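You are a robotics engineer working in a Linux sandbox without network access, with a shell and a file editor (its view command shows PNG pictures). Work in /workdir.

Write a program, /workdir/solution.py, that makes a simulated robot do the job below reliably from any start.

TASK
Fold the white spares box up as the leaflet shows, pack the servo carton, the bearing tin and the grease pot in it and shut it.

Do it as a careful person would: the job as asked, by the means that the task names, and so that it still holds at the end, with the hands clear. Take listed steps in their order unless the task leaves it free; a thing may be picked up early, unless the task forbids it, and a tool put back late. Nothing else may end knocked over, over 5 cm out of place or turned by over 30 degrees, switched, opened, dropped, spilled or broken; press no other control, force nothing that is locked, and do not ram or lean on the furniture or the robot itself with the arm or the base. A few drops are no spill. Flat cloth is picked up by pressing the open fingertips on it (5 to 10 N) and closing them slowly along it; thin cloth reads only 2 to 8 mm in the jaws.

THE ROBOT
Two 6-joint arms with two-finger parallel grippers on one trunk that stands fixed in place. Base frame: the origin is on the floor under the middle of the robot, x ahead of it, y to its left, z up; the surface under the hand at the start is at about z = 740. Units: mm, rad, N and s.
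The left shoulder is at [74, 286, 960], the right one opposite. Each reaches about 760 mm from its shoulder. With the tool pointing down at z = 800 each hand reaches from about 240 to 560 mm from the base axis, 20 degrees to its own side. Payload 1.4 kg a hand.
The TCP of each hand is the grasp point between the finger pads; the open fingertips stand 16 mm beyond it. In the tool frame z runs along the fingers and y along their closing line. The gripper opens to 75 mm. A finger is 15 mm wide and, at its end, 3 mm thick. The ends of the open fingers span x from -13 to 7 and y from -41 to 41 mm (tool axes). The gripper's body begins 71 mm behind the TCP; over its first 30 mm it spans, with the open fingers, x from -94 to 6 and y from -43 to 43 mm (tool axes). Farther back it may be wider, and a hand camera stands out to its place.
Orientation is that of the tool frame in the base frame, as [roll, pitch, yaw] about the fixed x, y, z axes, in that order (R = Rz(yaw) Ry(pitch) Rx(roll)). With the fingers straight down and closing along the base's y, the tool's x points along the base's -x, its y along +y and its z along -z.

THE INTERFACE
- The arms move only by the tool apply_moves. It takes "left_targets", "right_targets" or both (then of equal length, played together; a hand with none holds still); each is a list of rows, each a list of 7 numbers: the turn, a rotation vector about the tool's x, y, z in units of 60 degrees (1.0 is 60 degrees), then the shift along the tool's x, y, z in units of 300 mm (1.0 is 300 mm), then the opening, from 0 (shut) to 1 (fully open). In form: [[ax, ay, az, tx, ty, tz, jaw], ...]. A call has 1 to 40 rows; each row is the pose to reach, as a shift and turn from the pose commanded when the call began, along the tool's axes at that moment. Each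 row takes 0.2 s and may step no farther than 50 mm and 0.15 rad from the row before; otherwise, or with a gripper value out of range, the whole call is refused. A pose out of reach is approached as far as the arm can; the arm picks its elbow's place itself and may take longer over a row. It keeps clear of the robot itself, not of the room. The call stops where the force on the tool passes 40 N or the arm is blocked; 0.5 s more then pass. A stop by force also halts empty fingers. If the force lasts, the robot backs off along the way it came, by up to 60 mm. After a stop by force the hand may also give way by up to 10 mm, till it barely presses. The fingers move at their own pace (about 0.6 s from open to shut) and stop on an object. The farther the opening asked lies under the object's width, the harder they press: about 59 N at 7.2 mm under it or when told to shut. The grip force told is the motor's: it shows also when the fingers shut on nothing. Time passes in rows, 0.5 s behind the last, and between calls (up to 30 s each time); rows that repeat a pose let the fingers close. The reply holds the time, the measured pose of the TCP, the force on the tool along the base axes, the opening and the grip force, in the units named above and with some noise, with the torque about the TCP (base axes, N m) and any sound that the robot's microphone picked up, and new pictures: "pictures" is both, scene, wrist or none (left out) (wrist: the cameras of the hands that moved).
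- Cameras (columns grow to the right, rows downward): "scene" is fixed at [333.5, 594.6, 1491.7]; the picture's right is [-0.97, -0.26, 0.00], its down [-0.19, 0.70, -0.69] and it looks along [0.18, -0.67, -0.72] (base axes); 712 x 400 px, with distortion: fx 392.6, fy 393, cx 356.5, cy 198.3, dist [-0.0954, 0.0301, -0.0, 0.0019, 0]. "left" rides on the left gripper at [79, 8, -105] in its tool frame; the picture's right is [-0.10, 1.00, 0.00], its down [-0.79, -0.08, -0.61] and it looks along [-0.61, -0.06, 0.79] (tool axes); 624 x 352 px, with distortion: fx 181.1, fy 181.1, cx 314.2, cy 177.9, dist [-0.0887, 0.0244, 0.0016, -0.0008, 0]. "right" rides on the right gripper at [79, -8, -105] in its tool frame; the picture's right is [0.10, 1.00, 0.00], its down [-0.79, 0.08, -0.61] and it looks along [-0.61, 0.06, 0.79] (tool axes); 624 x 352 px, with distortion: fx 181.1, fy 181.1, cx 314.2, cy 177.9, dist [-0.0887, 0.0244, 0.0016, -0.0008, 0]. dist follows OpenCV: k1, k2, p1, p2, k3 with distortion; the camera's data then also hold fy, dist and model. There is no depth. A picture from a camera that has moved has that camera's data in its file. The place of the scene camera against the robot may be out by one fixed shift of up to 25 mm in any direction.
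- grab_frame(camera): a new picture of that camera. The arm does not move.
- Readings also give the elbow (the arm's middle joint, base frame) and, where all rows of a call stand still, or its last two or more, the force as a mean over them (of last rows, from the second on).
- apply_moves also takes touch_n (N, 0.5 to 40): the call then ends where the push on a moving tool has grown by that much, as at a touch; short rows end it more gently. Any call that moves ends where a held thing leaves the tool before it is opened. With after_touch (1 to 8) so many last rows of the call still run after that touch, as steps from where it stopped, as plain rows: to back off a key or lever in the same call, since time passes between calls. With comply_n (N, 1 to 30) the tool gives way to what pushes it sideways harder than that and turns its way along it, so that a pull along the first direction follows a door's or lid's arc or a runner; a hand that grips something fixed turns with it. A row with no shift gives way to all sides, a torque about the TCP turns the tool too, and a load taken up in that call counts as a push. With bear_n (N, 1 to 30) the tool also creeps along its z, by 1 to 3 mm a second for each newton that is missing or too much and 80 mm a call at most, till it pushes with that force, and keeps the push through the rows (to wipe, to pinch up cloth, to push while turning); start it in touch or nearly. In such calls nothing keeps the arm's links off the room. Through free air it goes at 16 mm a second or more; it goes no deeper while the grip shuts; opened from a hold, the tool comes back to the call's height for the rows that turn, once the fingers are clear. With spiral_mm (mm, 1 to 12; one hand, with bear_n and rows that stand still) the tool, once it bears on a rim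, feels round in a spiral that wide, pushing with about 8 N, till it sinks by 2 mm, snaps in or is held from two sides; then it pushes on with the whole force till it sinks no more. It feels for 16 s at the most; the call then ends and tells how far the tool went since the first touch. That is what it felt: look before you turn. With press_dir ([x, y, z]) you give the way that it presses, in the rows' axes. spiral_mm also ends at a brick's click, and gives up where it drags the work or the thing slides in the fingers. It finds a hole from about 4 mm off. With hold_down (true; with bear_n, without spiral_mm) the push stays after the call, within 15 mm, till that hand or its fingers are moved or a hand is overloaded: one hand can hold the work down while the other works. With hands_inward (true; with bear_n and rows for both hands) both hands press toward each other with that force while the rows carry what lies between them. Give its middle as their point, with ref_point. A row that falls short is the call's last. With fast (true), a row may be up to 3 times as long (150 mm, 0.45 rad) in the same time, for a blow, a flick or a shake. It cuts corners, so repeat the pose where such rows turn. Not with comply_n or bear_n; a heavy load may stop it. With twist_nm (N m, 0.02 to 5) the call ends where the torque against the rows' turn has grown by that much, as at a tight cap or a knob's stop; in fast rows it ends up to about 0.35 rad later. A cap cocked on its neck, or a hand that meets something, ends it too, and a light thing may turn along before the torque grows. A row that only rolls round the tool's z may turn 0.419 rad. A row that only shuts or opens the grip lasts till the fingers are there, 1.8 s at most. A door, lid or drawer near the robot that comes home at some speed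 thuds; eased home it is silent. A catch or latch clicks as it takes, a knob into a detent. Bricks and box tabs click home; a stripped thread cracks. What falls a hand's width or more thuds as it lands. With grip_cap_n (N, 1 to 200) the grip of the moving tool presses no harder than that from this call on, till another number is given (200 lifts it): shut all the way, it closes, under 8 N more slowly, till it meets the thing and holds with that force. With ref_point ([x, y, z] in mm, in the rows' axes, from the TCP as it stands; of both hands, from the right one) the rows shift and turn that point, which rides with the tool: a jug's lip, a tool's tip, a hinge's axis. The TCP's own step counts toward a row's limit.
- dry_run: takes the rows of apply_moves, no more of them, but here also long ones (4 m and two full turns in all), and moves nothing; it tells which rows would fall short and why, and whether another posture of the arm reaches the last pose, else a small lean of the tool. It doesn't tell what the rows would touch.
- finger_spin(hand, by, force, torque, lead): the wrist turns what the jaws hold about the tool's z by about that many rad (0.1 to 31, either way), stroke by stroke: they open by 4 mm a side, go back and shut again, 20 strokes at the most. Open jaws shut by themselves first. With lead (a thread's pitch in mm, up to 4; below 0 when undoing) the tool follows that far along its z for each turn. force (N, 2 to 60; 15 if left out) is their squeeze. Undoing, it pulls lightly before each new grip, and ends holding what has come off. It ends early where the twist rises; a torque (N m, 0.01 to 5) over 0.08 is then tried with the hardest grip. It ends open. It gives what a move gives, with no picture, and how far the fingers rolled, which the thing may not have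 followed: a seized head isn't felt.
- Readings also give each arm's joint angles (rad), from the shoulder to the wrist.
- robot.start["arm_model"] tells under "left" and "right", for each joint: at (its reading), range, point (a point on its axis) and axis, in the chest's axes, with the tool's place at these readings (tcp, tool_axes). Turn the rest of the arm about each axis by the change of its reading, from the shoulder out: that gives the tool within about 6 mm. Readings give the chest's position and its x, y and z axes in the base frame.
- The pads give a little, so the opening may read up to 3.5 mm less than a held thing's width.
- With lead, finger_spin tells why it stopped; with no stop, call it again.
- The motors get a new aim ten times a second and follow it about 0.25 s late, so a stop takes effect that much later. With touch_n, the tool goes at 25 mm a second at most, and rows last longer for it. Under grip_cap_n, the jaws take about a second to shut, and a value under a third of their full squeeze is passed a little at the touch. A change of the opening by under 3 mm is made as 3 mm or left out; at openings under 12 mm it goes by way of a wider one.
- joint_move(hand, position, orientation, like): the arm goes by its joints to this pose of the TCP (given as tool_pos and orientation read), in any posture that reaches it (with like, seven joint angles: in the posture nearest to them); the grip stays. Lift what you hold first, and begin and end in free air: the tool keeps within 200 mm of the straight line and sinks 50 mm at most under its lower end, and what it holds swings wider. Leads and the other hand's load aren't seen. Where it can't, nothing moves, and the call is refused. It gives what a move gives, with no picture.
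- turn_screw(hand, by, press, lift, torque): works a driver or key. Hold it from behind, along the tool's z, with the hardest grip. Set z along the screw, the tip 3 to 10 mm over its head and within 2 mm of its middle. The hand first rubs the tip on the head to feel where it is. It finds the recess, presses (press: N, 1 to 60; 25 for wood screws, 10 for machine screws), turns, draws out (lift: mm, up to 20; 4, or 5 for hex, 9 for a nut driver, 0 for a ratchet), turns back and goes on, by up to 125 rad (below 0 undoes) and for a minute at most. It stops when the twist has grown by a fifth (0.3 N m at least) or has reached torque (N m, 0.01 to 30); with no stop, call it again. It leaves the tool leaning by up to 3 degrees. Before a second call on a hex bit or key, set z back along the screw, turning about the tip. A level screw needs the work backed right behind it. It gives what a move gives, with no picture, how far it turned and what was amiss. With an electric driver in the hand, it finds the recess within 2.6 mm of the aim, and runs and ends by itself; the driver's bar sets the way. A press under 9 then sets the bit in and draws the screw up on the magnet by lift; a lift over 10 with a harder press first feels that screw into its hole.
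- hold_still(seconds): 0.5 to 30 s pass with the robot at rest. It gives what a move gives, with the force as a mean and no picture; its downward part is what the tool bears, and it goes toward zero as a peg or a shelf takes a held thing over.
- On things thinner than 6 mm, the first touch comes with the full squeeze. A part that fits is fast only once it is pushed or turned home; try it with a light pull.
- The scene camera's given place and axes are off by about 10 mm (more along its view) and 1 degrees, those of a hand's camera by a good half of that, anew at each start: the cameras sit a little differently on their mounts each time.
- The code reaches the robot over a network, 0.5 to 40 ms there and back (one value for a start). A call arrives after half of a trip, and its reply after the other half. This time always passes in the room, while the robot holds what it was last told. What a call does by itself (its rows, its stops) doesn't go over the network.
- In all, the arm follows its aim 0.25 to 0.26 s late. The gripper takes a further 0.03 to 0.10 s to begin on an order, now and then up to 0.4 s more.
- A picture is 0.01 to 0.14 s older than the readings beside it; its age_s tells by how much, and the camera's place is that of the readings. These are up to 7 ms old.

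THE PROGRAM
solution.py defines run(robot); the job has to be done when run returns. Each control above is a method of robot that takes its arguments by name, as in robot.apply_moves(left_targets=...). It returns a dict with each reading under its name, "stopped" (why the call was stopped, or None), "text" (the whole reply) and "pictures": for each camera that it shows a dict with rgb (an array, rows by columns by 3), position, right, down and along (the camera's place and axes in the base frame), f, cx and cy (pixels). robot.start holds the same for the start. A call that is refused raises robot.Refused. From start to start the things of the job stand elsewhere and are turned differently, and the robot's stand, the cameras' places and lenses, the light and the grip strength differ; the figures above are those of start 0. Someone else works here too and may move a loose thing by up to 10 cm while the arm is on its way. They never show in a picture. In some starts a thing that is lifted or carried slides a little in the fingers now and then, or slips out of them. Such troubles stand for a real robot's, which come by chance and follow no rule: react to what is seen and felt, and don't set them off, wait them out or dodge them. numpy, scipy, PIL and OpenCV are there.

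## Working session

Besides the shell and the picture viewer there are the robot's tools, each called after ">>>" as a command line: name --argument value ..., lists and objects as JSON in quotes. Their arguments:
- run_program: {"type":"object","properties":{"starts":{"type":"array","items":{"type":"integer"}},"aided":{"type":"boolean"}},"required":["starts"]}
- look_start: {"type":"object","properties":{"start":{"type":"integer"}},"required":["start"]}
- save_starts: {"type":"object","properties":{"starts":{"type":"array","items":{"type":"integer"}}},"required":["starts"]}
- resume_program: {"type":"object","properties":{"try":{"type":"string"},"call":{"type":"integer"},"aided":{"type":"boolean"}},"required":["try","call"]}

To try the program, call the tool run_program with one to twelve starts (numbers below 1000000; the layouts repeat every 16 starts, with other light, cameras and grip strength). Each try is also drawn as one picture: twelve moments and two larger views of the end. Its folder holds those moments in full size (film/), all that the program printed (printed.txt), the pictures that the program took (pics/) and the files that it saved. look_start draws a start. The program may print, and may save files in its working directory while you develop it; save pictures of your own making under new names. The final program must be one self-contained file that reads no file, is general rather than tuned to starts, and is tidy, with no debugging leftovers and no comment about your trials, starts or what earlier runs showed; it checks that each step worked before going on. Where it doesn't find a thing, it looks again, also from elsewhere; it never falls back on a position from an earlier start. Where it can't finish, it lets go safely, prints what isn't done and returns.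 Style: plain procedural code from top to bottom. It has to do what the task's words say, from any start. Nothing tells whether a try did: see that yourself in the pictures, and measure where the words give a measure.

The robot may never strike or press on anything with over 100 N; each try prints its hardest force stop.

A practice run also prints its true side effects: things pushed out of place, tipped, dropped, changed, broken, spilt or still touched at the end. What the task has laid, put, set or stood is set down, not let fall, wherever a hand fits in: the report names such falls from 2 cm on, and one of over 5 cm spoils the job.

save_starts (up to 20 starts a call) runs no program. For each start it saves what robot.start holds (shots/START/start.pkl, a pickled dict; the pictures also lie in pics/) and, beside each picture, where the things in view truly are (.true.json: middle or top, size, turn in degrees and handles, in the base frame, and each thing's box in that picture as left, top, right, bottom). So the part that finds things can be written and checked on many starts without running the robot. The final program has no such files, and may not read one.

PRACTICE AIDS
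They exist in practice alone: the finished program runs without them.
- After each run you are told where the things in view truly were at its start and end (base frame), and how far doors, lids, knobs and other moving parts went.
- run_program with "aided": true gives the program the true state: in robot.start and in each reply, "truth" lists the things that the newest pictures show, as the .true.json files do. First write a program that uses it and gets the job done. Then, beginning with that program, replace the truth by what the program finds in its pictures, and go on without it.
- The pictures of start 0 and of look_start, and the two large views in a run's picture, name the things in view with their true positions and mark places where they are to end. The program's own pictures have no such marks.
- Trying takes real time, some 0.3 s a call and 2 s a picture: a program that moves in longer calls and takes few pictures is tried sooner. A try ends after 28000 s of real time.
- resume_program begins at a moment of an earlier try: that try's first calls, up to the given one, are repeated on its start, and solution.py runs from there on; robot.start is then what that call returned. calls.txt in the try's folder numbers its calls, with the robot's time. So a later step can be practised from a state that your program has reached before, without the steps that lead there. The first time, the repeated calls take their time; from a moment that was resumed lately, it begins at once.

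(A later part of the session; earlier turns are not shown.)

```bash
cd /workdir; cat src/a_core.py
```

```text
"""Fold the spares box, pack the three parts and shut it.

Lengths are in mm.  The box frame has its origin on the table under the middle
of the floor panel, y toward the lid and z up.  A hand's pose is the middle of
its fingertips and the tool's axes.
"""
import re

import cv2
import numpy as np
from scipy.ndimage import gaussian_filter1d
from scipy.optimize import least_squares
from scipy.spatial.transform import Rotation

HANDS = ("left", "right")
SIDE = {"left": 1, "right": -1}
TABLE = 740.0
CARD = 3.0
TIP = 16.0
JAW = 75.0
DOWN = np.diag([-1.0, 1.0, -1.0])
UP = np.array([0.0, 0.0, 1.0])
JOINTS = [0, 1, 3, 4, 5, 6]
DEADBAND = np.array([5.0, 12.0, 10.0, 7.0, 6.0, 9.0]) / 1000
STIFFNESS = np.array([76.0, 76.0, 76.0, 10.7, 10.7, 10.0]) * 1000
FLEX = 0.07
MOST_LEAD = 88.0
CELL = 4.0
TABLE_XS, TABLE_YS = np.arange(-260, 1000, CELL), np.arange(-700, 900, CELL)

# Per part: length, width, and the heights between which it has its colour.
PARTS = {"grease pot": (39, 39, 14, 20), "bearing tin": (48, 48, 13, 19), "servo carton": (56, 42, 0, 21)}

# What the program knows: the robot, the arms' state and the filter's estimate.
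S = {}


class Trouble(Exception):
    """A step did not work."""


# ---------------------------------------------------------------- geometry

def vec(*values):
    return np.array(values, float)


def rot(turn):
    return cv2.Rodrigues(np.asarray(turn, float))[0]


def rotvec(matrix):
    return Rotation.from_matrix(matrix).as_rotvec()


def about(axis, degrees):
    return rot(np.eye(3)["xyz".index(axis)] * np.radians(degrees))


def way2(degrees):
    return vec(np.cos(np.radians(degrees)), np.sin(np.radians(degrees)))


def wrap(angle):
    return (angle + np.pi) % (2 * np.pi) - np.pi


def unit(v):
    return v / (np.linalg.norm(v, axis=-1, keepdims=True) + 1e-12)


def blank_panels():
    """The die-cut blank: name -> (parent, point on the crease, outward way, outline)."""
    def strip(half0, y0, half1, y1):
        return [(-half0, y0), (half0, y0), (half1, y1), (-half1, y1)]

    panels = {
        "floor": (None, None, None, strip(91.5, -74.1, 91.5, 74.1)),
        "front": ("floor", (0, -74.1), (0, -1), strip(90.7, -74.1, 90.7, -125)),
        "top": ("front", (0, -125), (0, -1), strip(88.4, -125, 88.4, -132)),
        "inner": ("top", (0, -132), (0, -1), strip(88.2, -132, 85.3, -180.5)),
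        "back": ("floor", (0, 74.1), (0, 1), strip(90.5, 74.1, 90.5, 125.1)),
        "lid": ("back", (0, 125.1), (0, 1), strip(87.2, 125.1, 87.2, 262.6)),
        "flap": ("lid", (0, 262.6), (0, 1), strip(81.3, 262.6, 70, 306)),
    }
    for s, tag in ((-1, "-"), (1, "+")):
        wall = [(91.5, -70.7), (142, -70.7), (142, 70.7), (91.5, 70.7)]
        ear = [(93.6, 70.7), (140, 70.7), (140, 111.5), (131, 129.7), (93.6, 129.7)]
        wing = [(87.2, 131), (100, 136.5), (113.5, 152), (128.5, 179.5), (128.5, 240), (87.2, 257)]
        tab = [(32, -180.5), (67, -180.5), (66, -184), (33, -184)]
        panels["side" + tag] = ("floor", (91.5 * s, 0), (s, 0), [(x * s, y) for x, y in wall])
        for e, end in ((-1, "front"), (1, "back")):
            panels[end + " ear" + tag] = ("side" + tag, (117 * s, 70.7 * e), (0, e),
                                          [(x * s, y * e) for x, y in ear])
        panels["wing" + tag] = ("lid", (87.2 * s, 194), (s, 0), [(x * s, y) for x, y in wing])
        panels["tab" + tag] = ("inner", None, None, [(x * s, y) for x, y in tab])
    for name, (parent, point, way, outline) in panels.items():
        outline = np.array(outline, float)
        if cv2.contourArea(outline.astype(np.float32), oriented=True) < 0:
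            outline = outline[::-1]
        panels[name] = (parent, point, way, outline)
    return panels


PANELS = blank_panels()
CREASES = [name for name in PANELS if PANELS[name][1] is not None]

# Places in the filter's state.  An arm has joint offsets, joint sag, its camera's mount and a fresh error per picture.
ARM = {"left": 0, "right": 18}
SCENE, BOX, FOLD = 36, 42, 48
SHAKE = {"left": FOLD + len(CREASES), "right": FOLD + len(CREASES) + 6}
STATES = SHAKE["right"] + 6
PLACE = [BOX, BOX + 1, BOX + 5]


def box_frame(x=None):
    x = S["x"] if x is None else x
    return x[BOX:BOX + 3] + UP * TABLE, rot([x[BOX + 3], x[BOX + 4], 0]) @ rot(UP * x[BOX + 5])


def fold(name):
    return float(np.degrees(S["x"][FOLD + CREASES.index(name)]))


def panel_frames(x):
    """Per panel (origin, axes) that take the flat blank's coordinates to the base frame."""
    origin, axes = box_frame(x)
    frames = {"floor": (origin + axes[:, 2] * CARD / 2, axes)}
    for name, (parent, point, way, _) in PANELS.items():
        if parent is not None:
            origin, axes = frames[parent]
            if point is not None:
                turn = rot(np.cross(vec(*way, 0), UP) * x[FOLD + CREASES.index(name)])
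                pivot = vec(*point, 0)
                origin, axes = origin + axes @ (pivot - turn @ pivot), axes @ turn
            frames[name] = (origin, axes)
    return frames


# -------------------------------------------------------------- kinematics

def forward(hand, q):
    """Fingertip place, tool axes, and each joint's axis and point."""
    model = S["model"][hand]
    turn, shift, axes, points = np.eye(3), np.zeros(3), [], []
    for axis, point, angle in zip(model["axes"], model["points"], q - model["at"]):
        axes.append(turn @ axis)
        points.append(turn @ point + shift)
        step = rot(axis * angle)
        shift = shift + turn @ (point - step @ point)
        turn = turn @ step
    return turn @ model["tip"] + shift, turn @ model["tool"], np.array(axes), np.array(points)


def inverse(hand, tip, tool, q):
    """Joint angles for a pose, and by how much (mm) they miss it within the joints' range."""
    low, high = S["model"][hand]["range"].T
    for _ in range(40):
        now, axes_now, axes, points = forward(hand, q)
        error = np.r_[tip - now, 150 * rotvec(tool @ axes_now.T)]
        if np.abs(error).max() < 0.02:
            break
        jac = np.vstack([np.cross(axes, now - points).T, 150 * axes.T])
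        step = np.linalg.solve(jac.T @ jac + 10 * np.eye(6), jac.T @ error)
        q = np.clip(q + step * min(1.0, 0.3 / np.abs(step).max()), low, high)
    return q, float(np.linalg.norm(error))


def sag_levers(hand, q):
    """How the hand's weight loads each joint, in dm about its usual lever."""
    tip, tool, axes, points = forward(hand, q)
    levers = np.cross(axes, tip + tool @ vec(-40, 0, -110) - points)[:, 2]
    return (levers - vec(0, -400, -280, 0, 0, 0)) / 100


def true_joints(hand, q, x=None):
    x = S["x"] if x is None else x
    k = ARM[hand]
    return q + x[k:k + 6] + x[k + 6:k + 12] * sag_levers(hand, q)


def motor_joints(hand, tip, tool, q):
    """The readings at which the hand truly has this pose, and how far (mm) it falls short."""
    miss = 0.0
    for _ in range(2):
        off_tip, off_tool = forward(hand, true_joints(hand, q))[:2]
        read_tip, read_tool = forward(hand, q)[:2]
        q, miss = inverse(hand, tip + read_tip - off_tip, read_tool @ off_tool.T @ tool, q)
    off = true_joints(hand, q) - q
    for _ in range(2):
        now, axes_now, axes, points = forward(hand, q + off)
        jac = np.vstack([np.cross(axes, now - points).T, 150 * axes.T])
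        error = np.r_[tip - now, 150 * rotvec(tool @ axes_now.T)]
        if miss < 1:
            q = q + np.linalg.solve(jac.T @ jac + 10 * np.eye(6), jac.T @ error)
    return q, miss


def read_pose(hand, reply):
    tool = Rotation.from_euler("xyz", reply[hand + "_orientation"]).as_matrix()
    return np.array(reply[hand + "_tool_pos"]) + tool[:, 2] * TIP, tool


def read_joints(hand, reply=None):
    reply = reply or S["reply"]
    rough = np.array(reply[hand + "_joint angles"])[JOINTS]
    fine, miss = inverse(hand, *read_pose(hand, reply), rough)
    return fine if miss < 1 and np.abs(fine - rough).max() < 0.02 else rough


def wrench(load):
    """A force, or a force and a moment (N mm), as six numbers."""
    return np.r_[load, np.zeros(6 - len(load))]


def wind_up(hand, q, load):
    """How far the motors' aims must lie ahead for the fingertips to exert a load."""
    tip, _, axes, points = forward(hand, q)
    return np.hstack([np.cross(axes, tip - points), axes]) @ wrench(load) / STIFFNESS


def hand_pose(hand):
    """Where the hand truly is."""
    q = read_joints(hand)
    return forward(hand, true_joints(hand, q) - FLEX * wind_up(hand, q, S["push"][hand]))[:2]


def aimed_pose(hand):
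    """Where the hand was last sent."""
    return (*forward(hand, true_joints(hand, S["aim"][hand]))[:2], S["jaw"][hand], wrench(S["push"][hand]))


def begin(robot):
    start = robot.start
    S.update(robot=robot, reply=start, model={}, aim={}, sent={}, jaw={}, drift={}, push={}, mount={}, white={},
             parts={}, rival=None, place=None, adrift=set(), clicks=0, presses=0)
    for hand in HANDS:
        model, chest = start["arm_model"][hand], np.array(start["chest position"])
        tool = Rotation.from_matrix(np.array(model["tool_axes"]).T).as_matrix()
        S["model"][hand] = {
            "at": np.array(model["at"])[JOINTS], "axes": unit(np.array(model["axis"])[JOINTS]),
            "points": np.array(model["point"])[JOINTS] + chest, "tool": tool,
            "tip": np.array(model["tcp"]) + chest + tool[:, 2] * TIP,
            "range": np.array(model["range"])[JOINTS] + vec(0.09, -0.09)}
        S["aim"][hand] = read_joints(hand)
        S["sent"][hand] = read_pose(hand, start)
        S["jaw"][hand] = start[hand + "_opening"]
        S["drift"][hand] = np.zeros(6)
        S["push"][hand] = np.zeros(3)
    arm = [0.03, 0.04, 0.04, 0.06, 0.04, 0.03, 1e-5, 0.006, 0.006, 0.01, 0.01, 0.005, 6, 4, 7, 0.01, 0.01, 0.01]
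    spread = arm + arm + [20] * 3 + [0.02] * 3 + [40, 40, 0.2, 0.001, 0.001, 3] + [0.004] * len(CREASES) + [1] * 12
    S["x"], S["cov"] = np.zeros(STATES), np.diag(np.square(spread))


# ------------------------------------------------------------------ motion
# A pose is (fingertips' middle, tool axes, jaw opening, force that the tips exert).

def tool_axes(heading, lean=(0, 0)):
    """Fingers down, the hand's bulk toward heading (degrees), the tips swung toward lean (degrees)."""
    return rot(np.cross(-UP, np.radians(vec(*lean, 0)))) @ about("z", heading) @ DOWN


def home_joints(hand, tip):
    """A posture from which the usual solution for a pose is found."""
    out = tip - S["model"][hand]["points"][0]
    return vec(np.arctan2(out[1], out[0]) * S["model"][hand]["axes"][0][2], 0.8, 1.3, 0.9, 1.57, 0)


def reachable(hand, pose):
    """The pose, leaned outward as little as the arm needs to get there."""
    tip, tool = pose[:2]
    out = unit((tip - S["model"][hand]["points"][0]) * vec(1, 1, 0))
    for lean in range(0, 66, 2):
        leaned = rot(np.cross(-UP, out) * np.radians(lean)) @ tool
        q, miss = motor_joints(hand, tip, leaned, home_joints(hand, tip))
        if miss < 1 and q[2] > 0.58 and q[3] < S["model"][hand]["range"][3, 1] - 0.04:
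            return (tip, leaned, *pose[2:])
    raise Trouble("the %s hand does not reach %s" % (hand, np.round(tip)))


def joints_for(hand, pose, q):
    q, miss = motor_joints(hand, pose[0], pose[1], q)
    if miss > 3:
        raise Trouble("the %s hand does not reach %s" % (hand, np.round(pose[0])))
    return q


def toward(start, goal):
    """The pose, or as much of the way to it as one row may go."""
    shift, turn = goal[0] - start[0], rotvec(start[1].T @ goal[1])
    share = 1 / max(1.0, np.linalg.norm(shift) / 47, np.linalg.norm(turn) / 0.145)
    return start[0] + share * shift, start[1] @ rot(share * turn)


def row(sent, pose, jaw):
    (tip0, tool0), (tip, tool) = sent, pose
    shift = tool0.T @ (tip - tool[:, 2] * TIP - tip0 + tool0[:, 2] * TIP) / 300
    turn = rotvec(tool0.T @ tool) / (np.pi / 3)
    return [float(v) for v in (*turn, *shift, np.clip(jaw / JAW, 0, 1))]


def resync(hand):
    """After a move fell short: make the commanded pose a known one again."""
    tip, tool = read_pose(hand, S["reply"])
    try:
        S["reply"] = S["robot"].joint_move(
            hand=hand, position=[float(v) for v in tip - tool[:, 2] * TIP],
            orientation=[float(v) for v in Rotation.from_matrix(tool).as_euler("xyz")])
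        S["adrift"].discard(hand)
    except S["robot"].Refused:
        S["adrift"].add(hand)
    S["sent"][hand], S["aim"][hand] = (tip, tool), read_joints(hand)
    S["drift"][hand], S["push"][hand] = np.zeros(6), np.zeros(3)


def play(tracks, slips=3, **options):
    """Run rows of (joints, jaw, force), leading the soft and sticky joints by what they need."""
    steps = {}
    for hand, track in tracks.items():
        before, pose, drift, steps[hand] = S["aim"][hand], S["sent"][hand], S["drift"][hand], []
        for q, jaw, force in track:
            drift = np.clip(drift + (q - before) / (0.25 * DEADBAND), -1, 1)
            lead = drift * DEADBAND + (1 + FLEX) * wind_up(hand, q, force)
            before, pose = q, toward(pose, forward(hand, q + lead))
            steps[hand].append((pose, jaw, q, drift, force))
    for first in range(0, max(map(len, steps.values())), 40):
        batch = {hand: steps[hand][first:first + 40] for hand in steps}
        rows = {hand + "_targets": [row(S["sent"][hand], pose, jaw) for pose, jaw, *_ in batch[hand]]
                for hand in steps}
        reply = S["reply"] = S["robot"].apply_moves(**rows, **options)
        for hand in steps:
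            S["sent"][hand], S["jaw"][hand], S["aim"][hand], S["drift"][hand], S["push"][hand] = batch[hand][-1]
        S["clicks"] += str(reply.get("heard")).count("click")
        note("move", reply)  #D
        short = [str(value) for key, value in reply.items() if "out of reach" in key]
        if reply["stopped"] or short:
            held = {hand: (S["aim"][hand], S["jaw"][hand], S["push"][hand]) for hand in HANDS}
            for hand in HANDS if reply["stopped"] else steps:
                resync(hand)
            slipped = re.search(r"row (\d+).*left the tool", reply["stopped"] or "")
            slight = not reply["stopped"] and max(map(float, re.findall(r"short by ([\d.]+) mm", str(short))), default=9) < 3
            if not (slipped or slight) or not slips:
                raise Trouble("a move ended early: %s" % (reply["stopped"] or short[0]))
            return play(resumed(tracks, first + (int(slipped[1]) if slipped else 40) - 1, held), slips - 1)


def resumed(tracks, index, held):
    """Tracks that go on from a row after a stop has made both arms go slack."""
    count = max(map(len, tracks.values()))
    index, rest = min(index, count - 1), {}
    for hand in HANDS:
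        track = tracks.get(hand, [held[hand]] * count)[index:]
        (q, jaw, force), start = track[0], S["aim"][hand]
        rest[hand] = [(start + f * (q - start), jaw, f * force) for f in np.linspace(0, 1, 9)[1:-1]] + track
    return rest


def move(paths, step=30.0, rest=0, **options):
    """Take each hand in straight lines through its poses, at most step mm to a row and slowly onto the table."""
    now = {hand: aimed_pose(hand) for hand in paths}
    tracks = {hand: [(S["aim"][hand],)] for hand in paths}
    for i in range(max(map(len, paths.values()))):
        goal = {hand: path[min(i, len(path) - 1)] for hand, path in paths.items()}
        goal = {hand: (*reachable(hand, pose)[:3], wrench(pose[3])) for hand, pose in goal.items()}
        turns = {hand: rotvec(now[hand][1].T @ goal[hand][1]) for hand in paths}
        shares, rows = np.linspace(0, 1, 41), np.full(40, 1e-3)
        for hand in paths:
            shift, turn = np.linalg.norm(goal[hand][0] - now[hand][0]), np.linalg.norm(turns[hand])
            change = goal[hand][3] - now[hand][3]
            push = np.linalg.norm(change[:3]) + np.linalg.norm(change[3:]) / 200
            count = max(shift / step, shift / 40 + turn / 1.5 + push / 3.5, turn / 0.11 + push / 3.5, turn * 60 / step)
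            heights = np.linspace(*(pose[0][2] - TABLE + 6 * pose[3][2] for pose in (now[hand], goal[hand])), 41)
            rows = np.maximum(rows, np.maximum(count / 40, -np.diff(np.clip(heights, -7, 15)) / 4))
        rows = np.r_[0, np.cumsum(rows)]
        for hand in paths:
            for f in np.interp(np.linspace(0, rows[-1], int(np.ceil(rows[-1] - 1e-6)) + 1)[1:], rows, shares):
                tip, jaw, force = (now[hand][k] + f * (goal[hand][k] - now[hand][k]) for k in (0, 2, 3))
                q = joints_for(hand, (tip, now[hand][1] @ rot(f * turns[hand])), tracks[hand][-1][0])
                lead = np.linalg.norm(forward(hand, q + wind_up(hand, q, force))[0] - forward(hand, q)[0])
                tracks[hand].append((q, jaw, force * MOST_LEAD / max(lead, MOST_LEAD)))
        now = goal
    play({hand: track[1:] + track[-1:] * rest for hand, track in tracks.items()}, **options)


def travel(paths):
    """Take each hand through its poses in free air, by its joints."""
    tracks = {}
    for hand, path in paths.items():
        q, jaw, tracks[hand] = S["aim"][hand], S["jaw"][hand], []
        for pose in path:
            goal = joints_for(hand, reachable(hand, pose), home_joints(hand, pose[0]))
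            shares = np.linspace(0, 1, 41)
            way = [forward(hand, q + f * (goal - q))[:2] for f in shares]
            rows = np.cumsum([0] + [max(np.linalg.norm(b[0] - a[0]) / 38, np.linalg.norm(rotvec(a[1].T @ b[1])) / 0.115)
                                    + 1e-6 for a, b in zip(way, way[1:])])
            for f in np.interp(np.linspace(0, rows[-1], int(np.ceil(rows[-1])) + 1)[1:], rows, shares):
                tracks[hand].append((q + f * (goal - q), jaw + f * (pose[2] - jaw), np.zeros(3)))
            q, jaw = goal, pose[2]
    count = max(map(len, tracks.values()))
    play({hand: track + track[-1:] * (count - len(track)) for hand, track in tracks.items()})
    for hand in S["adrift"] & set(paths):
        resync(hand)
```

```bash
cd /workdir; cat src/c_poses.py src/d_ready.py
```

```text
# ---------------------------------------------------------- poses about the box
# These are given in the box frame with x away from the robot while the box lies flat.  Where
# the lid points to the right, everything is mirrored and the hands change roles.

def plan_frame(place=None):
    x, y, yaw = S["x"][PLACE] if place is None else place
    return vec(x, y, TABLE), rot(UP * yaw) @ np.diag([S["mirror"], 1, 1])


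def placed(tip, tool, jaw, force=(0, 0, 0), frame=None):
    origin, axes = frame or plan_frame()
    return origin + axes @ tip, axes @ tool * vec(1, S["mirror"], 1), jaw, axes @ vec(*force)


def at(x, y, z, heading, lean=(0, 0), jaw=0.0, force=(0, 0, 0), pad=0, frame=None):
    """A hand's pose; with pad (1 or -1) the place is that of one finger."""
    tool = tool_axes(heading, lean)
    return placed(vec(x, y, z) - tool[:, 1] * pad * jaw / 2, tool, jaw, force, frame)


def fingers(hand, pad=0):
    """Where a hand's fingertips are in the box frame; with pad, one of them."""
    (tip, tool), (origin, axes) = hand_pose(hand), plan_frame()
    return (tip + tool[:, 1] * pad * S["mirror"] * opening(hand) / 2 - origin) @ axes


def opening(hand):
    return S["reply"][hand + "_opening"]


def panel(name, side):
    """The name of the far (1) or near (-1) one of a pair of panels."""
    return name + ("+" if side * S["mirror"] > 0 else "-")


def table_place(x, y, degrees):
    """A place for the box, mirrored if need be."""
    return vec(x, y * S["mirror"], np.radians(90 + (degrees - 90) * S["mirror"]))


def way_to(goal, start=None):
    change = goal - (S["x"][PLACE] if start is None else start)
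    return vec(*change[:2], wrap(change[2]))


def lies_at(goal, shift, degrees):
    change = way_to(goal)
    return np.hypot(*change[:2]) < shift and abs(change[2]) < np.radians(degrees)


def bearing(hand, point):
    """The direction (degrees) and distance of a point from an arm's foot."""
    out = point[:2] - S["model"][hand]["points"][0, :2]
    return np.degrees(np.arctan2(out[1], out[0])), np.linalg.norm(out)


def wrist_turn(hand, pose):
    """By how many degrees a hand with its fingers down is turned on its arm."""
    heading = np.arctan2(-pose[1][1, 0], -pose[1][0, 0])
    return abs(np.degrees(wrap(heading - np.radians(bearing(hand, pose[0])[0]))))


def over(hand, x, y, z, turn=0.0, lean=(0, 0), jaw=JAW):
    """A pose over a point of the table that comes easily to the arm."""
    return vec(x, y, TABLE + z), tool_axes(bearing(hand, vec(x, y))[0] + turn, lean), jaw, np.zeros(3)


def raised(pose, height, jaw=None):
    """The pose at another height over the table, with no force."""
    return vec(*pose[0][:2], TABLE + height), pose[1], pose[2] if jaw is None else jaw, np.zeros(3)


def park(*hands):
    travel({hand: [over(hand, 330, 340 * SIDE[hand], 170)] for hand in hands})


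def standing_by(hand):
    """A pose close by, but out of the other hand's way."""
    tip, *rest = viewpoint(hand)
    return (tip + vec(0, 80 * SIDE[hand], 0), *rest)


def come_over(hand, pose):
    """Bring a hand to a pose while the other makes room."""
    travel({other: [pose if other == hand else standing_by(other)] for other in HANDS})


def lift_off(*hands, height=85):
    """Stop pushing and go straight up."""
    move({hand: [(*aimed_pose(hand)[:3], np.zeros(3)), raised(aimed_pose(hand), height)] for hand in hands})


def let_go(hand, height=85):
    move({hand: [(*aimed_pose(hand)[:3], np.zeros(3))]})
    move({hand: [(*aimed_pose(hand)[:2], 30, np.zeros(3))]}, rest=2, grip_cap_n=200)
    lift_off(hand, height=height)


def withdraw():
    """Whatever the hands were doing: slacken, open them a little and take them up."""
    for hand in sorted(HANDS, key=lambda hand: -hand_pose(hand)[0][2]):
        tip, tool = hand_pose(hand)
        loose = (tip, tool, min(opening(hand) + 14, JAW), np.zeros(3))
        for aside in (0, 50, 100):
            try:
                move({hand: [(*hand_pose(hand), *loose[2:])]}, rest=2, grip_cap_n=200)
                move({hand: [raised((tip + vec(0, aside * SIDE[hand], 0), *loose[1:]), max(tip[2] - TABLE + 45, 125))]})
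                break
            except (Trouble, S["robot"].Refused):
                resync(hand)


def attempt(aim, step, *arguments):
    """Run a step; if it goes wrong, take the hands away.  Tells whether it ran through."""
    try:
        step(*arguments)
        return True
    except (Trouble, S["robot"].Refused) as trouble:
        print("While trying to %s: %s" % (aim, trouble))
        mishap(trouble)  #D
        withdraw()
        loosen_box(15, 5)
        return False


def hold(hand, x, y, heading, lean):
    """Press a flat panel to the table with closed fingers."""
    pose = at(x, y, CARD + 1, heading, lean, 0, (0, 0, -16))
    come_over(hand, raised(pose, 85))
    move({hand: [raised(pose, -3), pose]})


def braced(hand, other, pose):
    """Move one hand while the other, which holds the box down, takes up half of its push."""
    tip, tool, jaw, force = aimed_pose(other)
    move({hand: [pose], other: [(tip, tool, jaw, force[:3] * UP - pose[3] * vec(0.5, 0.5, 0))]}, step=8, rest=1)


def steer(hand, poses, within=4.0, tries=3):
    """Follow poses against a load, adding the force that each miss shows to be lacking."""
    extra = np.zeros(3)
    for tip, tool, jaw, force in poses:
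        for _ in range(tries):
            move({hand: [(tip, tool, jaw, force + extra)]}, step=8, rest=1)
            miss = tip - hand_pose(hand)[0]
            now, _, axes, points = forward(hand, S["aim"][hand])
            levers = np.cross(axes, now - points)
            tsay("  miss %s F%s j%.0f" % (ints(miss @ plan_frame()[1]), ints((force + extra) @ plan_frame()[1]), opening(hand)))  #D
            extra = extra + 0.8 * np.linalg.solve(levers.T @ (levers / STIFFNESS[:, None]), miss)
            extra *= min(1.0, 5 / (np.linalg.norm(extra) + 1e-9))
            if np.linalg.norm(miss) < within:
                break


# ------------------------------------------------------- looking and checking

def viewpoint(hand, higher=0):
    """The pose from which a hand looks at the box in the present stage of the job."""
    lid_hand, front_hand = {
        "body": ((-35, 150, 125, 0, (0, -12), JAW), (-35, -150, 130, 0, (0, 12), JAW)),
        "lid": ((20, 230, 120, 0, (0, -12), JAW), (10, -110, 125, 0, (0, 12), JAW)),
        "open": ((-40, 330, 200, 0, (0, -15), JAW), (20, -110, 135, 0, (0, 12), JAW)),
        "turning": ((-170, -10, 170, 75, (12, 0), JAW), (170, -30, 170, 90, (-12, 0), JAW)),
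        "turned": ((-165, 45, 145, 45, (25, 25), JAW), (160, 20, 140, 180, (-35, 0), 0))}[S["stage"]]
    pose = at(*(lid_hand if hand == S["hands"][0] else front_hand))
    return raised(pose, pose[0][2] - TABLE + higher)


def matched(found):
    return found[2] > max(100, 0.42 * found[3])


def may_spring_back():
    """Keep what is expected so far as a rival to what will be expected next."""
    S["rival"] = S["x"].copy(), S["cov"].copy()


def weigh_rival(shots):
    """The fit of the pictures; where there are two beliefs, the one that they bear out better is kept."""
    trials = []
    for S["x"], S["cov"] in [(S["x"], S["cov"])] + [S["rival"]] * bool(S["rival"]):
        loosen_box(3, 1.5)
        trials.append((fit(shots), S["x"], S["cov"]))
    if S["rival"]: say("  rivals", [t[0][2:] for t in trials])  #D
    found, S["x"], S["cov"] = max(trials, key=lambda trial: trial[0][2] - 0.4 * trial[0][3])
    S["rival"] = None
    return found


def observe():
    """Take both hands back and find how the box lies and is folded; look from farther off if it is not there."""
    for higher in (0, 90, 40):
        if not attempt("look at the box", travel, {hand: [viewpoint(hand, higher)] for hand in HANDS}):
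            continue
        shots = [snap(camera) for camera in HANDS + ("scene",) * (higher > 0)]
        for hand in HANDS:
            if np.abs(read_joints(hand) - S["aim"][hand]).max() > 0.04:
                say("  DESYNC", hand)  #D
                resync(hand)
        found = weigh_rival(shots)
        if not matched(found):
            loosen_box(60, 20)
            found = max([fit(shots, find_box(shot, range(-45, 46, 5))) for shot in shots], key=lambda found: found[2])
        found = judge(found)  #D
        if matched(found):
            S["x"], S["cov"] = found[:2]
            return
        for name in CREASES:
            expect(name, fold(name), 10 * (fold(name) > 10 or "ear" not in name))
    raise Trouble("the box was not found again")


def persist(aim, done, step, *arguments, tries=7):
    """Repeat a step until the pictures show that its aim is reached."""
    if not aim.startswith(S.get("skip", "")): return  #D
    if S.get("skip") and not aim.startswith("slide the box o"): S["stage"] = S["stage0"]  #D
    S["tag"], S["skip"] = aim, ""  #D
    for _ in range(tries):
        if done():
            return checkpoint(aim)  #D
            return
        if S["place"] is not None and not lies_at(S["place"], 36, 12):
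            attempt("slide the box back", slide_box if locked() else drag_blank, S["place"])
        else:
            attempt(aim, step, *arguments)
        observe()
    if not done():
        raise Trouble("could not " + aim)
    checkpoint(aim)  #D


# --------------------------------------------------------------- getting ready

def measure(shot):
    """Learn a camera's and its arm's errors from a picture of the flat blank."""
    fresh = shot["camera"] not in S["white"]
    tips = find_fingertips(shot) if fresh and shot["camera"] != "scene" else None
    if tips is not None:
        fit_mount(shot, tips)
    for searching in (True,) if fresh else (False, True):
        prior, cov = belief()
        start = prior.copy()
        if searching:
            start[PLACE] = find_box(shot, range(-44, 45, 4) if S["white"] else range(-180, 180, 4))
        if searching and (not fresh or np.abs(start - prior)[PLACE].max() > 55):
            prior[PLACE] = start[PLACE]
            cov[PLACE, PLACE] += np.square([60, 60, 0.3])
        x, cov, matches, points = refine([shot], start, prior, cov, (24, 16, 10, 6, 4, 3, 3))
        note("fit", None, x=x); say("  measure", shot["camera"][0], searching, tips is not None, matches, points, ints(x[PLACE] * (1, 1, 57.3)))  #D
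        if matches > max(60, 0.55 * points):
            S["x"], S["cov"] = x, cov
            if fresh:
                learn_white(shot)
            return True
    return False


def find_blank(robot):
    """Find the flat blank in the scene camera's picture, and plan where to work on it."""
    shot = develop(dict(robot.start["pictures"]["scene"], camera="scene", jaws={hand: opening(hand) for hand in HANDS},
                        joints={hand: read_joints(hand) for hand in HANDS}))
    for hand in HANDS:
        resync(hand)
    if not measure(shot):
        park(*HANDS)
        shot = snap("scene")
        if not measure(shot):
            raise Trouble("the flat box was not found")
    S["mirror"] = 1 if np.cos(S["x"][BOX + 5]) > 0 else -1
    S["hands"], S["stage"] = HANDS[::S["mirror"]], "body"
    nearest, farthest = blank_points(S["x"][PLACE])[:, 0].min(), free_depth(shot)
    depth = np.clip(nearest + 100, 385, 400)
    S["blank place"] = table_place(min(depth, farthest - 178), 30, 20)
    S["body place"] = table_place(min(396, farthest - 143), 30, 20)
    S["lid place"] = table_place(min(depth, farthest - 140), -60, 0)
    S["shut place"] = table_place(min(depth - 18, farthest - 140), 0, -90)
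    S["tuck depth"] = min(440, farthest - 92)
    say("plan", ints(vec(nearest, farthest)), [ints(S[k + " place"] * (1, 1, 57.3)) for k in ("blank", "body", "lid", "shut")])  #D


def blank_points(place):
    """Points all over the flat blank, lying at a place."""
    points = np.vstack([EDGE_PLACE, corners((-45, 0, 45), range(-140, 260, 40), (0,))])
    return (points @ rot(UP * place[2]).T)[:, :2] + place[:2]


def meet_blank():
    """Let both hand cameras find the blank."""
    for higher in (30, 80, 130):
        middle = blank_points(S["x"][PLACE]).mean(0)
        travel({hand: [over(hand, max(middle[0], 350), middle[1] + 150 * SIDE[hand], 130 + higher)] for hand in HANDS})
        if all([measure(shot) for shot in [snap(hand) for hand in HANDS]]):
            return
    raise Trouble("the hand cameras do not find the flat box")


def survey(views):
    """Look at the flat blank from some sides, to learn where the hands truly are."""
    for hand, other in (HANDS, HANDS[::-1]):
        park(other)
        for x, y, z, turn, lean in views:
            side, (box_x, box_y) = SIDE[hand], S["x"][PLACE[:2]]
            travel({hand: [over(hand, max(box_x, 350) + x, box_y + y * side, z, turn * side, (0, lean * side))]})
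            measure(snap(hand))


def drag_blank(goal):
    """Slide the blank to a place with a fingertip of each hand on it."""
    start, change, spots = S["x"][PLACE], way_to(goal), {}
    for hand, y in zip(S["hands"], (200, -155) if front_edge()[1] < 7 else (235, 0)):
        middle = at(0, y, 0, 0, frame=plan_frame(start + change / 2))[0]
        spots[hand] = (np.clip(400 - middle[0], -55, 55) if y else -10, y)

    def pose(hand, share, z, force=0.0, pull=0.0):
        point, ahead = (at(*spots[hand], z, 0, frame=plan_frame(start + f * change))[0] for f in (share, share + 0.01))
        return (*over(hand, *point[:2], z, jaw=0)[:3], pull * unit(ahead - point) - force * UP)

    travel({hand: [pose(hand, 0, 110)] for hand in HANDS})
    move({hand: [pose(hand, 0, CARD - 2), pose(hand, 0, CARD - 2, 6)] for hand in HANDS}, rest=1)
    move({hand: [pose(hand, f, CARD - 2, 6, 3.5) for f in (0.03, 0.25, 0.5, 0.75, 1)] for hand in HANDS}, step=14, rest=1)
    lift_off(*HANDS, height=110)
    S["x"][PLACE] = start + change
    loosen_box(12, 4)


def settle_blank():
    """Bring the blank to its place, and finish measuring the arms there."""
    for _ in range(5):
        if lies_at(S["blank place"], 14, 4):
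            survey([(-10, 0, 150, 0, 0), (40, 20, 70, 40, 0), (-20, -50, 70, -50, -15), (20, 40, 90, 70, -20)])
        if lies_at(S["blank place"], 18, 5):
            S["cov"][:BOX], S["cov"][:, :BOX] = 0, 0
            S["cov"][range(BOX), range(BOX)] = 1e-10
            return
        attempt("slide the flat box", drag_blank, S["blank place"])
        meet_blank()
    raise Trouble("could not move the flat box to where the hands reach it")


# -------------------------------------------------------------- the three parts

def find_parts(names):
    """Look over the table with the right hand until these parts are found."""
    missing = list(names)
    for x, y in ((420, -230), (340, -140), (480, -320), (480, -110), (330, -330), (400, 20)):
        travel({"right": [over("right", x, y, 195)]})
        shot = snap("right")
        for name in list(missing):
            found = find_part(shot, name)
            if found is not None:
                S["parts"][name] = found[0]
                missing.remove(name)
                spotted(name, found)  #D
        if not missing:
            return
    raise Trouble("the %s was not found" % missing[0])


def inside(name, margin=0.0):
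    """Whether a part lies on the box's floor, clear of where the wings and the flap go."""
    origin, axes = plan_frame()
    x, y, _ = ((part_corners(name, S["parts"][name]) - origin) @ axes).T
    return np.abs(x).max() < 81 + margin and -54 - margin < y.min() and y.max() < 68 + margin


def grasp_for(name):
    """The pose round a part that comes easily to the arm and keeps clear of the chest and of other things."""
    x, y, yaw = S["parts"][name]
    length, width = PARTS[name][:2]
    ahead, boxed = bearing("right", vec(x, y))[0], S["stage"] == "turned" and inside(name, 25)
    others = np.vstack([part_corners(other, place) for other, place in S["parts"].items() if other != name])[:, :2]
    if S["stage"] == "turned":
        origin, axes = plan_frame()
        walls = EDGE_PLACE[EDGE_PANEL == 0] * vec(1, 0.95, 1) @ axes.T + origin
        others = np.vstack([others, walls[:, :2]])
    turns = np.arange(-90, 91, 15) if length == width else (np.degrees(yaw) - ahead + 90) % 180 - vec(270, 90, -90)
    options = []
    for turn in turns[np.abs(turns) < 104]:
        for lean in (-10, 0, 12, 24)[:2 if x > 330 else 4]:
            pose = reachable("right", over("right", x, y, 4 + CARD * boxed, turn, -lean * way2(ahead + turn), width + (14 if boxed else 22)))
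            q = joints_for("right", pose, home_joints("right", pose[0]))
            solid = np.vstack(arm_parts("right", q, pose[2])[:5])
            chest = np.maximum(solid[:, 0] - 160, solid[:, 2] - 872).min()
            spots = (pose[0] + corners((5, -8, -20, -40)[:3 + boxed], (-pose[2] / 2 - 3, pose[2] / 2 + 3), (0,)) @ pose[1].T)[:, :2]
            room = np.linalg.norm(spots[:, None] - others, axis=2).min()
            cost = abs(turn) / 90 + lean / 30 + 12 * abs(pose[1][2, 1]) + max(28 - chest, 0) / 3 + max(12 - room, 0) / 2
            options.append((cost, pose))
    return min(options, key=lambda option: option[0])[1]


def carry_part(name, point, heading, height):
    """Pick a part up, carry it just high enough and set it down at a point."""
    hand, width = "right", PARTS[name][1]
    past_lid = [over(hand, S["x"][BOX], S["x"][BOX + 1] - 170, height + 40)] * (S["stage"] == "turned" and not inside(name, 25))
    if past_lid:
        travel({hand: past_lid})
    for _ in range(4):
        before = S["parts"][name]
        travel({hand: [raised(grasp_for(name), 115, JAW), raised(grasp_for(name), 75, JAW)]})
        found = find_part(snap(hand), name)
        if found is None:
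            find_parts([name])
            continue
        S["parts"][name] = found[0]
        spotted(name, found)  #D
        if np.hypot(*(found[0] - before)[:2]) < 15:
            break
    tip, tool, jaw, _ = grasp = grasp_for(name)
    move({hand: [raised(grasp, 58), (tip, tool, jaw, -1.5 * UP)]}, step=20)
    move({hand: [(tip, tool, 0, -UP)]}, rest=5, grip_cap_n=30)
    low, held = hand_pose(hand)[0][2] - TABLE, opening(hand)
    say("  grasp", name, held, low, ints(hand_pose(hand)[0] - tip))  #D
    if abs(held - width + 1) > 5:
        raise Trouble("the fingers did not get the " + name)
    goal = (point + UP * low, about("z", heading - np.degrees(np.arctan2(-tool[1, 0], -tool[0, 0]))) @ tool, 0, -3 * UP)
    origin = (vec(*tip[:2], TABLE + low), tool, 0, -3 * UP)
    way = [origin] + [(pose[0], *goal[1:]) for pose in past_lid if point[1] > pose[0][1]] + [goal]
    for way in (way, way[::-1]):
        move({hand: [raised(pose, low + height) for pose in way[:1] + way + way[-1:]] + way[-1:]}, step=25, rest=1, slips=0)
        if opening(hand) < held - 6:
            raise Trouble("the %s slipped out" % name)
        if hand_pose(hand)[0][2] < way[-1][0][2] + 10:
            break
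    move({hand: [(*way[-1][:2], held + 11, -UP)]}, rest=2, grip_cap_n=200)
    lift_off(hand, height=height + 30)
    if way[-1] is origin:
        raise Trouble("something lay where the %s was to go" % name)
    S["parts"][name] = vec(*point[:2], np.radians(heading))


def needed_room():
    """Points of the table that the box will pass over."""
    stops = [S["x"][PLACE], S["blank place"], S["lid place"]] if S["stage"] == "body" else [S["x"][PLACE]]
    places = [a + f * way_to(b, a) for a, b in zip(stops, stops[1:]) for f in np.linspace(0, 1, 7)]
    body = [S[key][:2] + radius * way2(angle) for key in ("lid place", "shut place")
            for angle in range(0, 360, 10) for radius in (40, 90, 130)]
    return np.vstack([blank_points(place) for place in places + [S["shut place"]]] + [body])


def well_placed(point, room, margin):
    reach = bearing("right", point)[1]
    return point[0] > 320 - margin and reach < 485 + margin and np.linalg.norm(room - point[:2], axis=1).min() > 72 - margin


def put_aside(name):
    """Move a part to the nearest spot that the box will not cover and that the hand reaches well."""
    room, here = needed_room(), S["parts"][name][:2]
    others = np.array([place[:2] for other, place in S["parts"].items() if other != name])
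    spots = [spot[:2] for spot in corners(range(330, 580, 10), range(-385, -150, 10), (0,))
             if well_placed(spot, room, 0) and np.linalg.norm(others - spot[:2], axis=1).min() > 76]
    if not spots:
        raise Trouble("there is no free spot for the " + name)
    spot = min(spots, key=lambda spot: np.linalg.norm(spot - here))
    carry_part(name, vec(*spot, TABLE), bearing("right", spot)[0], 62 if S["stage"] == "turned" else 42)


def clear_table():
    """Move the parts out of the way of the folding."""
    park("left")
    for _ in range(7):
        find_parts(PARTS)
        room = needed_room()
        names = [name for name in PARTS if not well_placed(S["parts"][name], room, 12)]
        if not names:
            return
        for name in sorted(names, key=lambda name: S["parts"][name][1]):
            if not attempt("move the %s aside" % name, put_aside, name):
                break
    raise Trouble("could not move the parts out of the way")


def check_packing():
    """Look into the box, and then over the table for what is not in it."""
    travel({"right": [at(15 * S["mirror"], 30, 150, 90 + 15 * S["mirror"], (0, 10), JAW)]})
    shot = snap("right")
    found = {name: find_part(shot, name) for name in PARTS}
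    S["parts"].update({name: part[0] for name, part in found.items() if part is not None})
    [spotted(name, part) for name, part in found.items() if part is not None]  #D
    if None in found.values():
        find_parts([name for name in PARTS if found[name] is None])


def pack():
    park("left")
    check_packing()
    for name, x, y in (("grease pot", 0, -22), ("bearing tin", -42, 20), ("servo carton", 42, 20)):
        if not inside(name):
            if not inside(name, 25) and not well_placed(S["parts"][name], np.zeros((1, 2)), 25):
                put_aside(name)
            carry_part(name, at(x * S["mirror"], y, CARD, 0)[0], np.degrees(S["x"][BOX + 5]) + 90, 62)
    check_packing()
```

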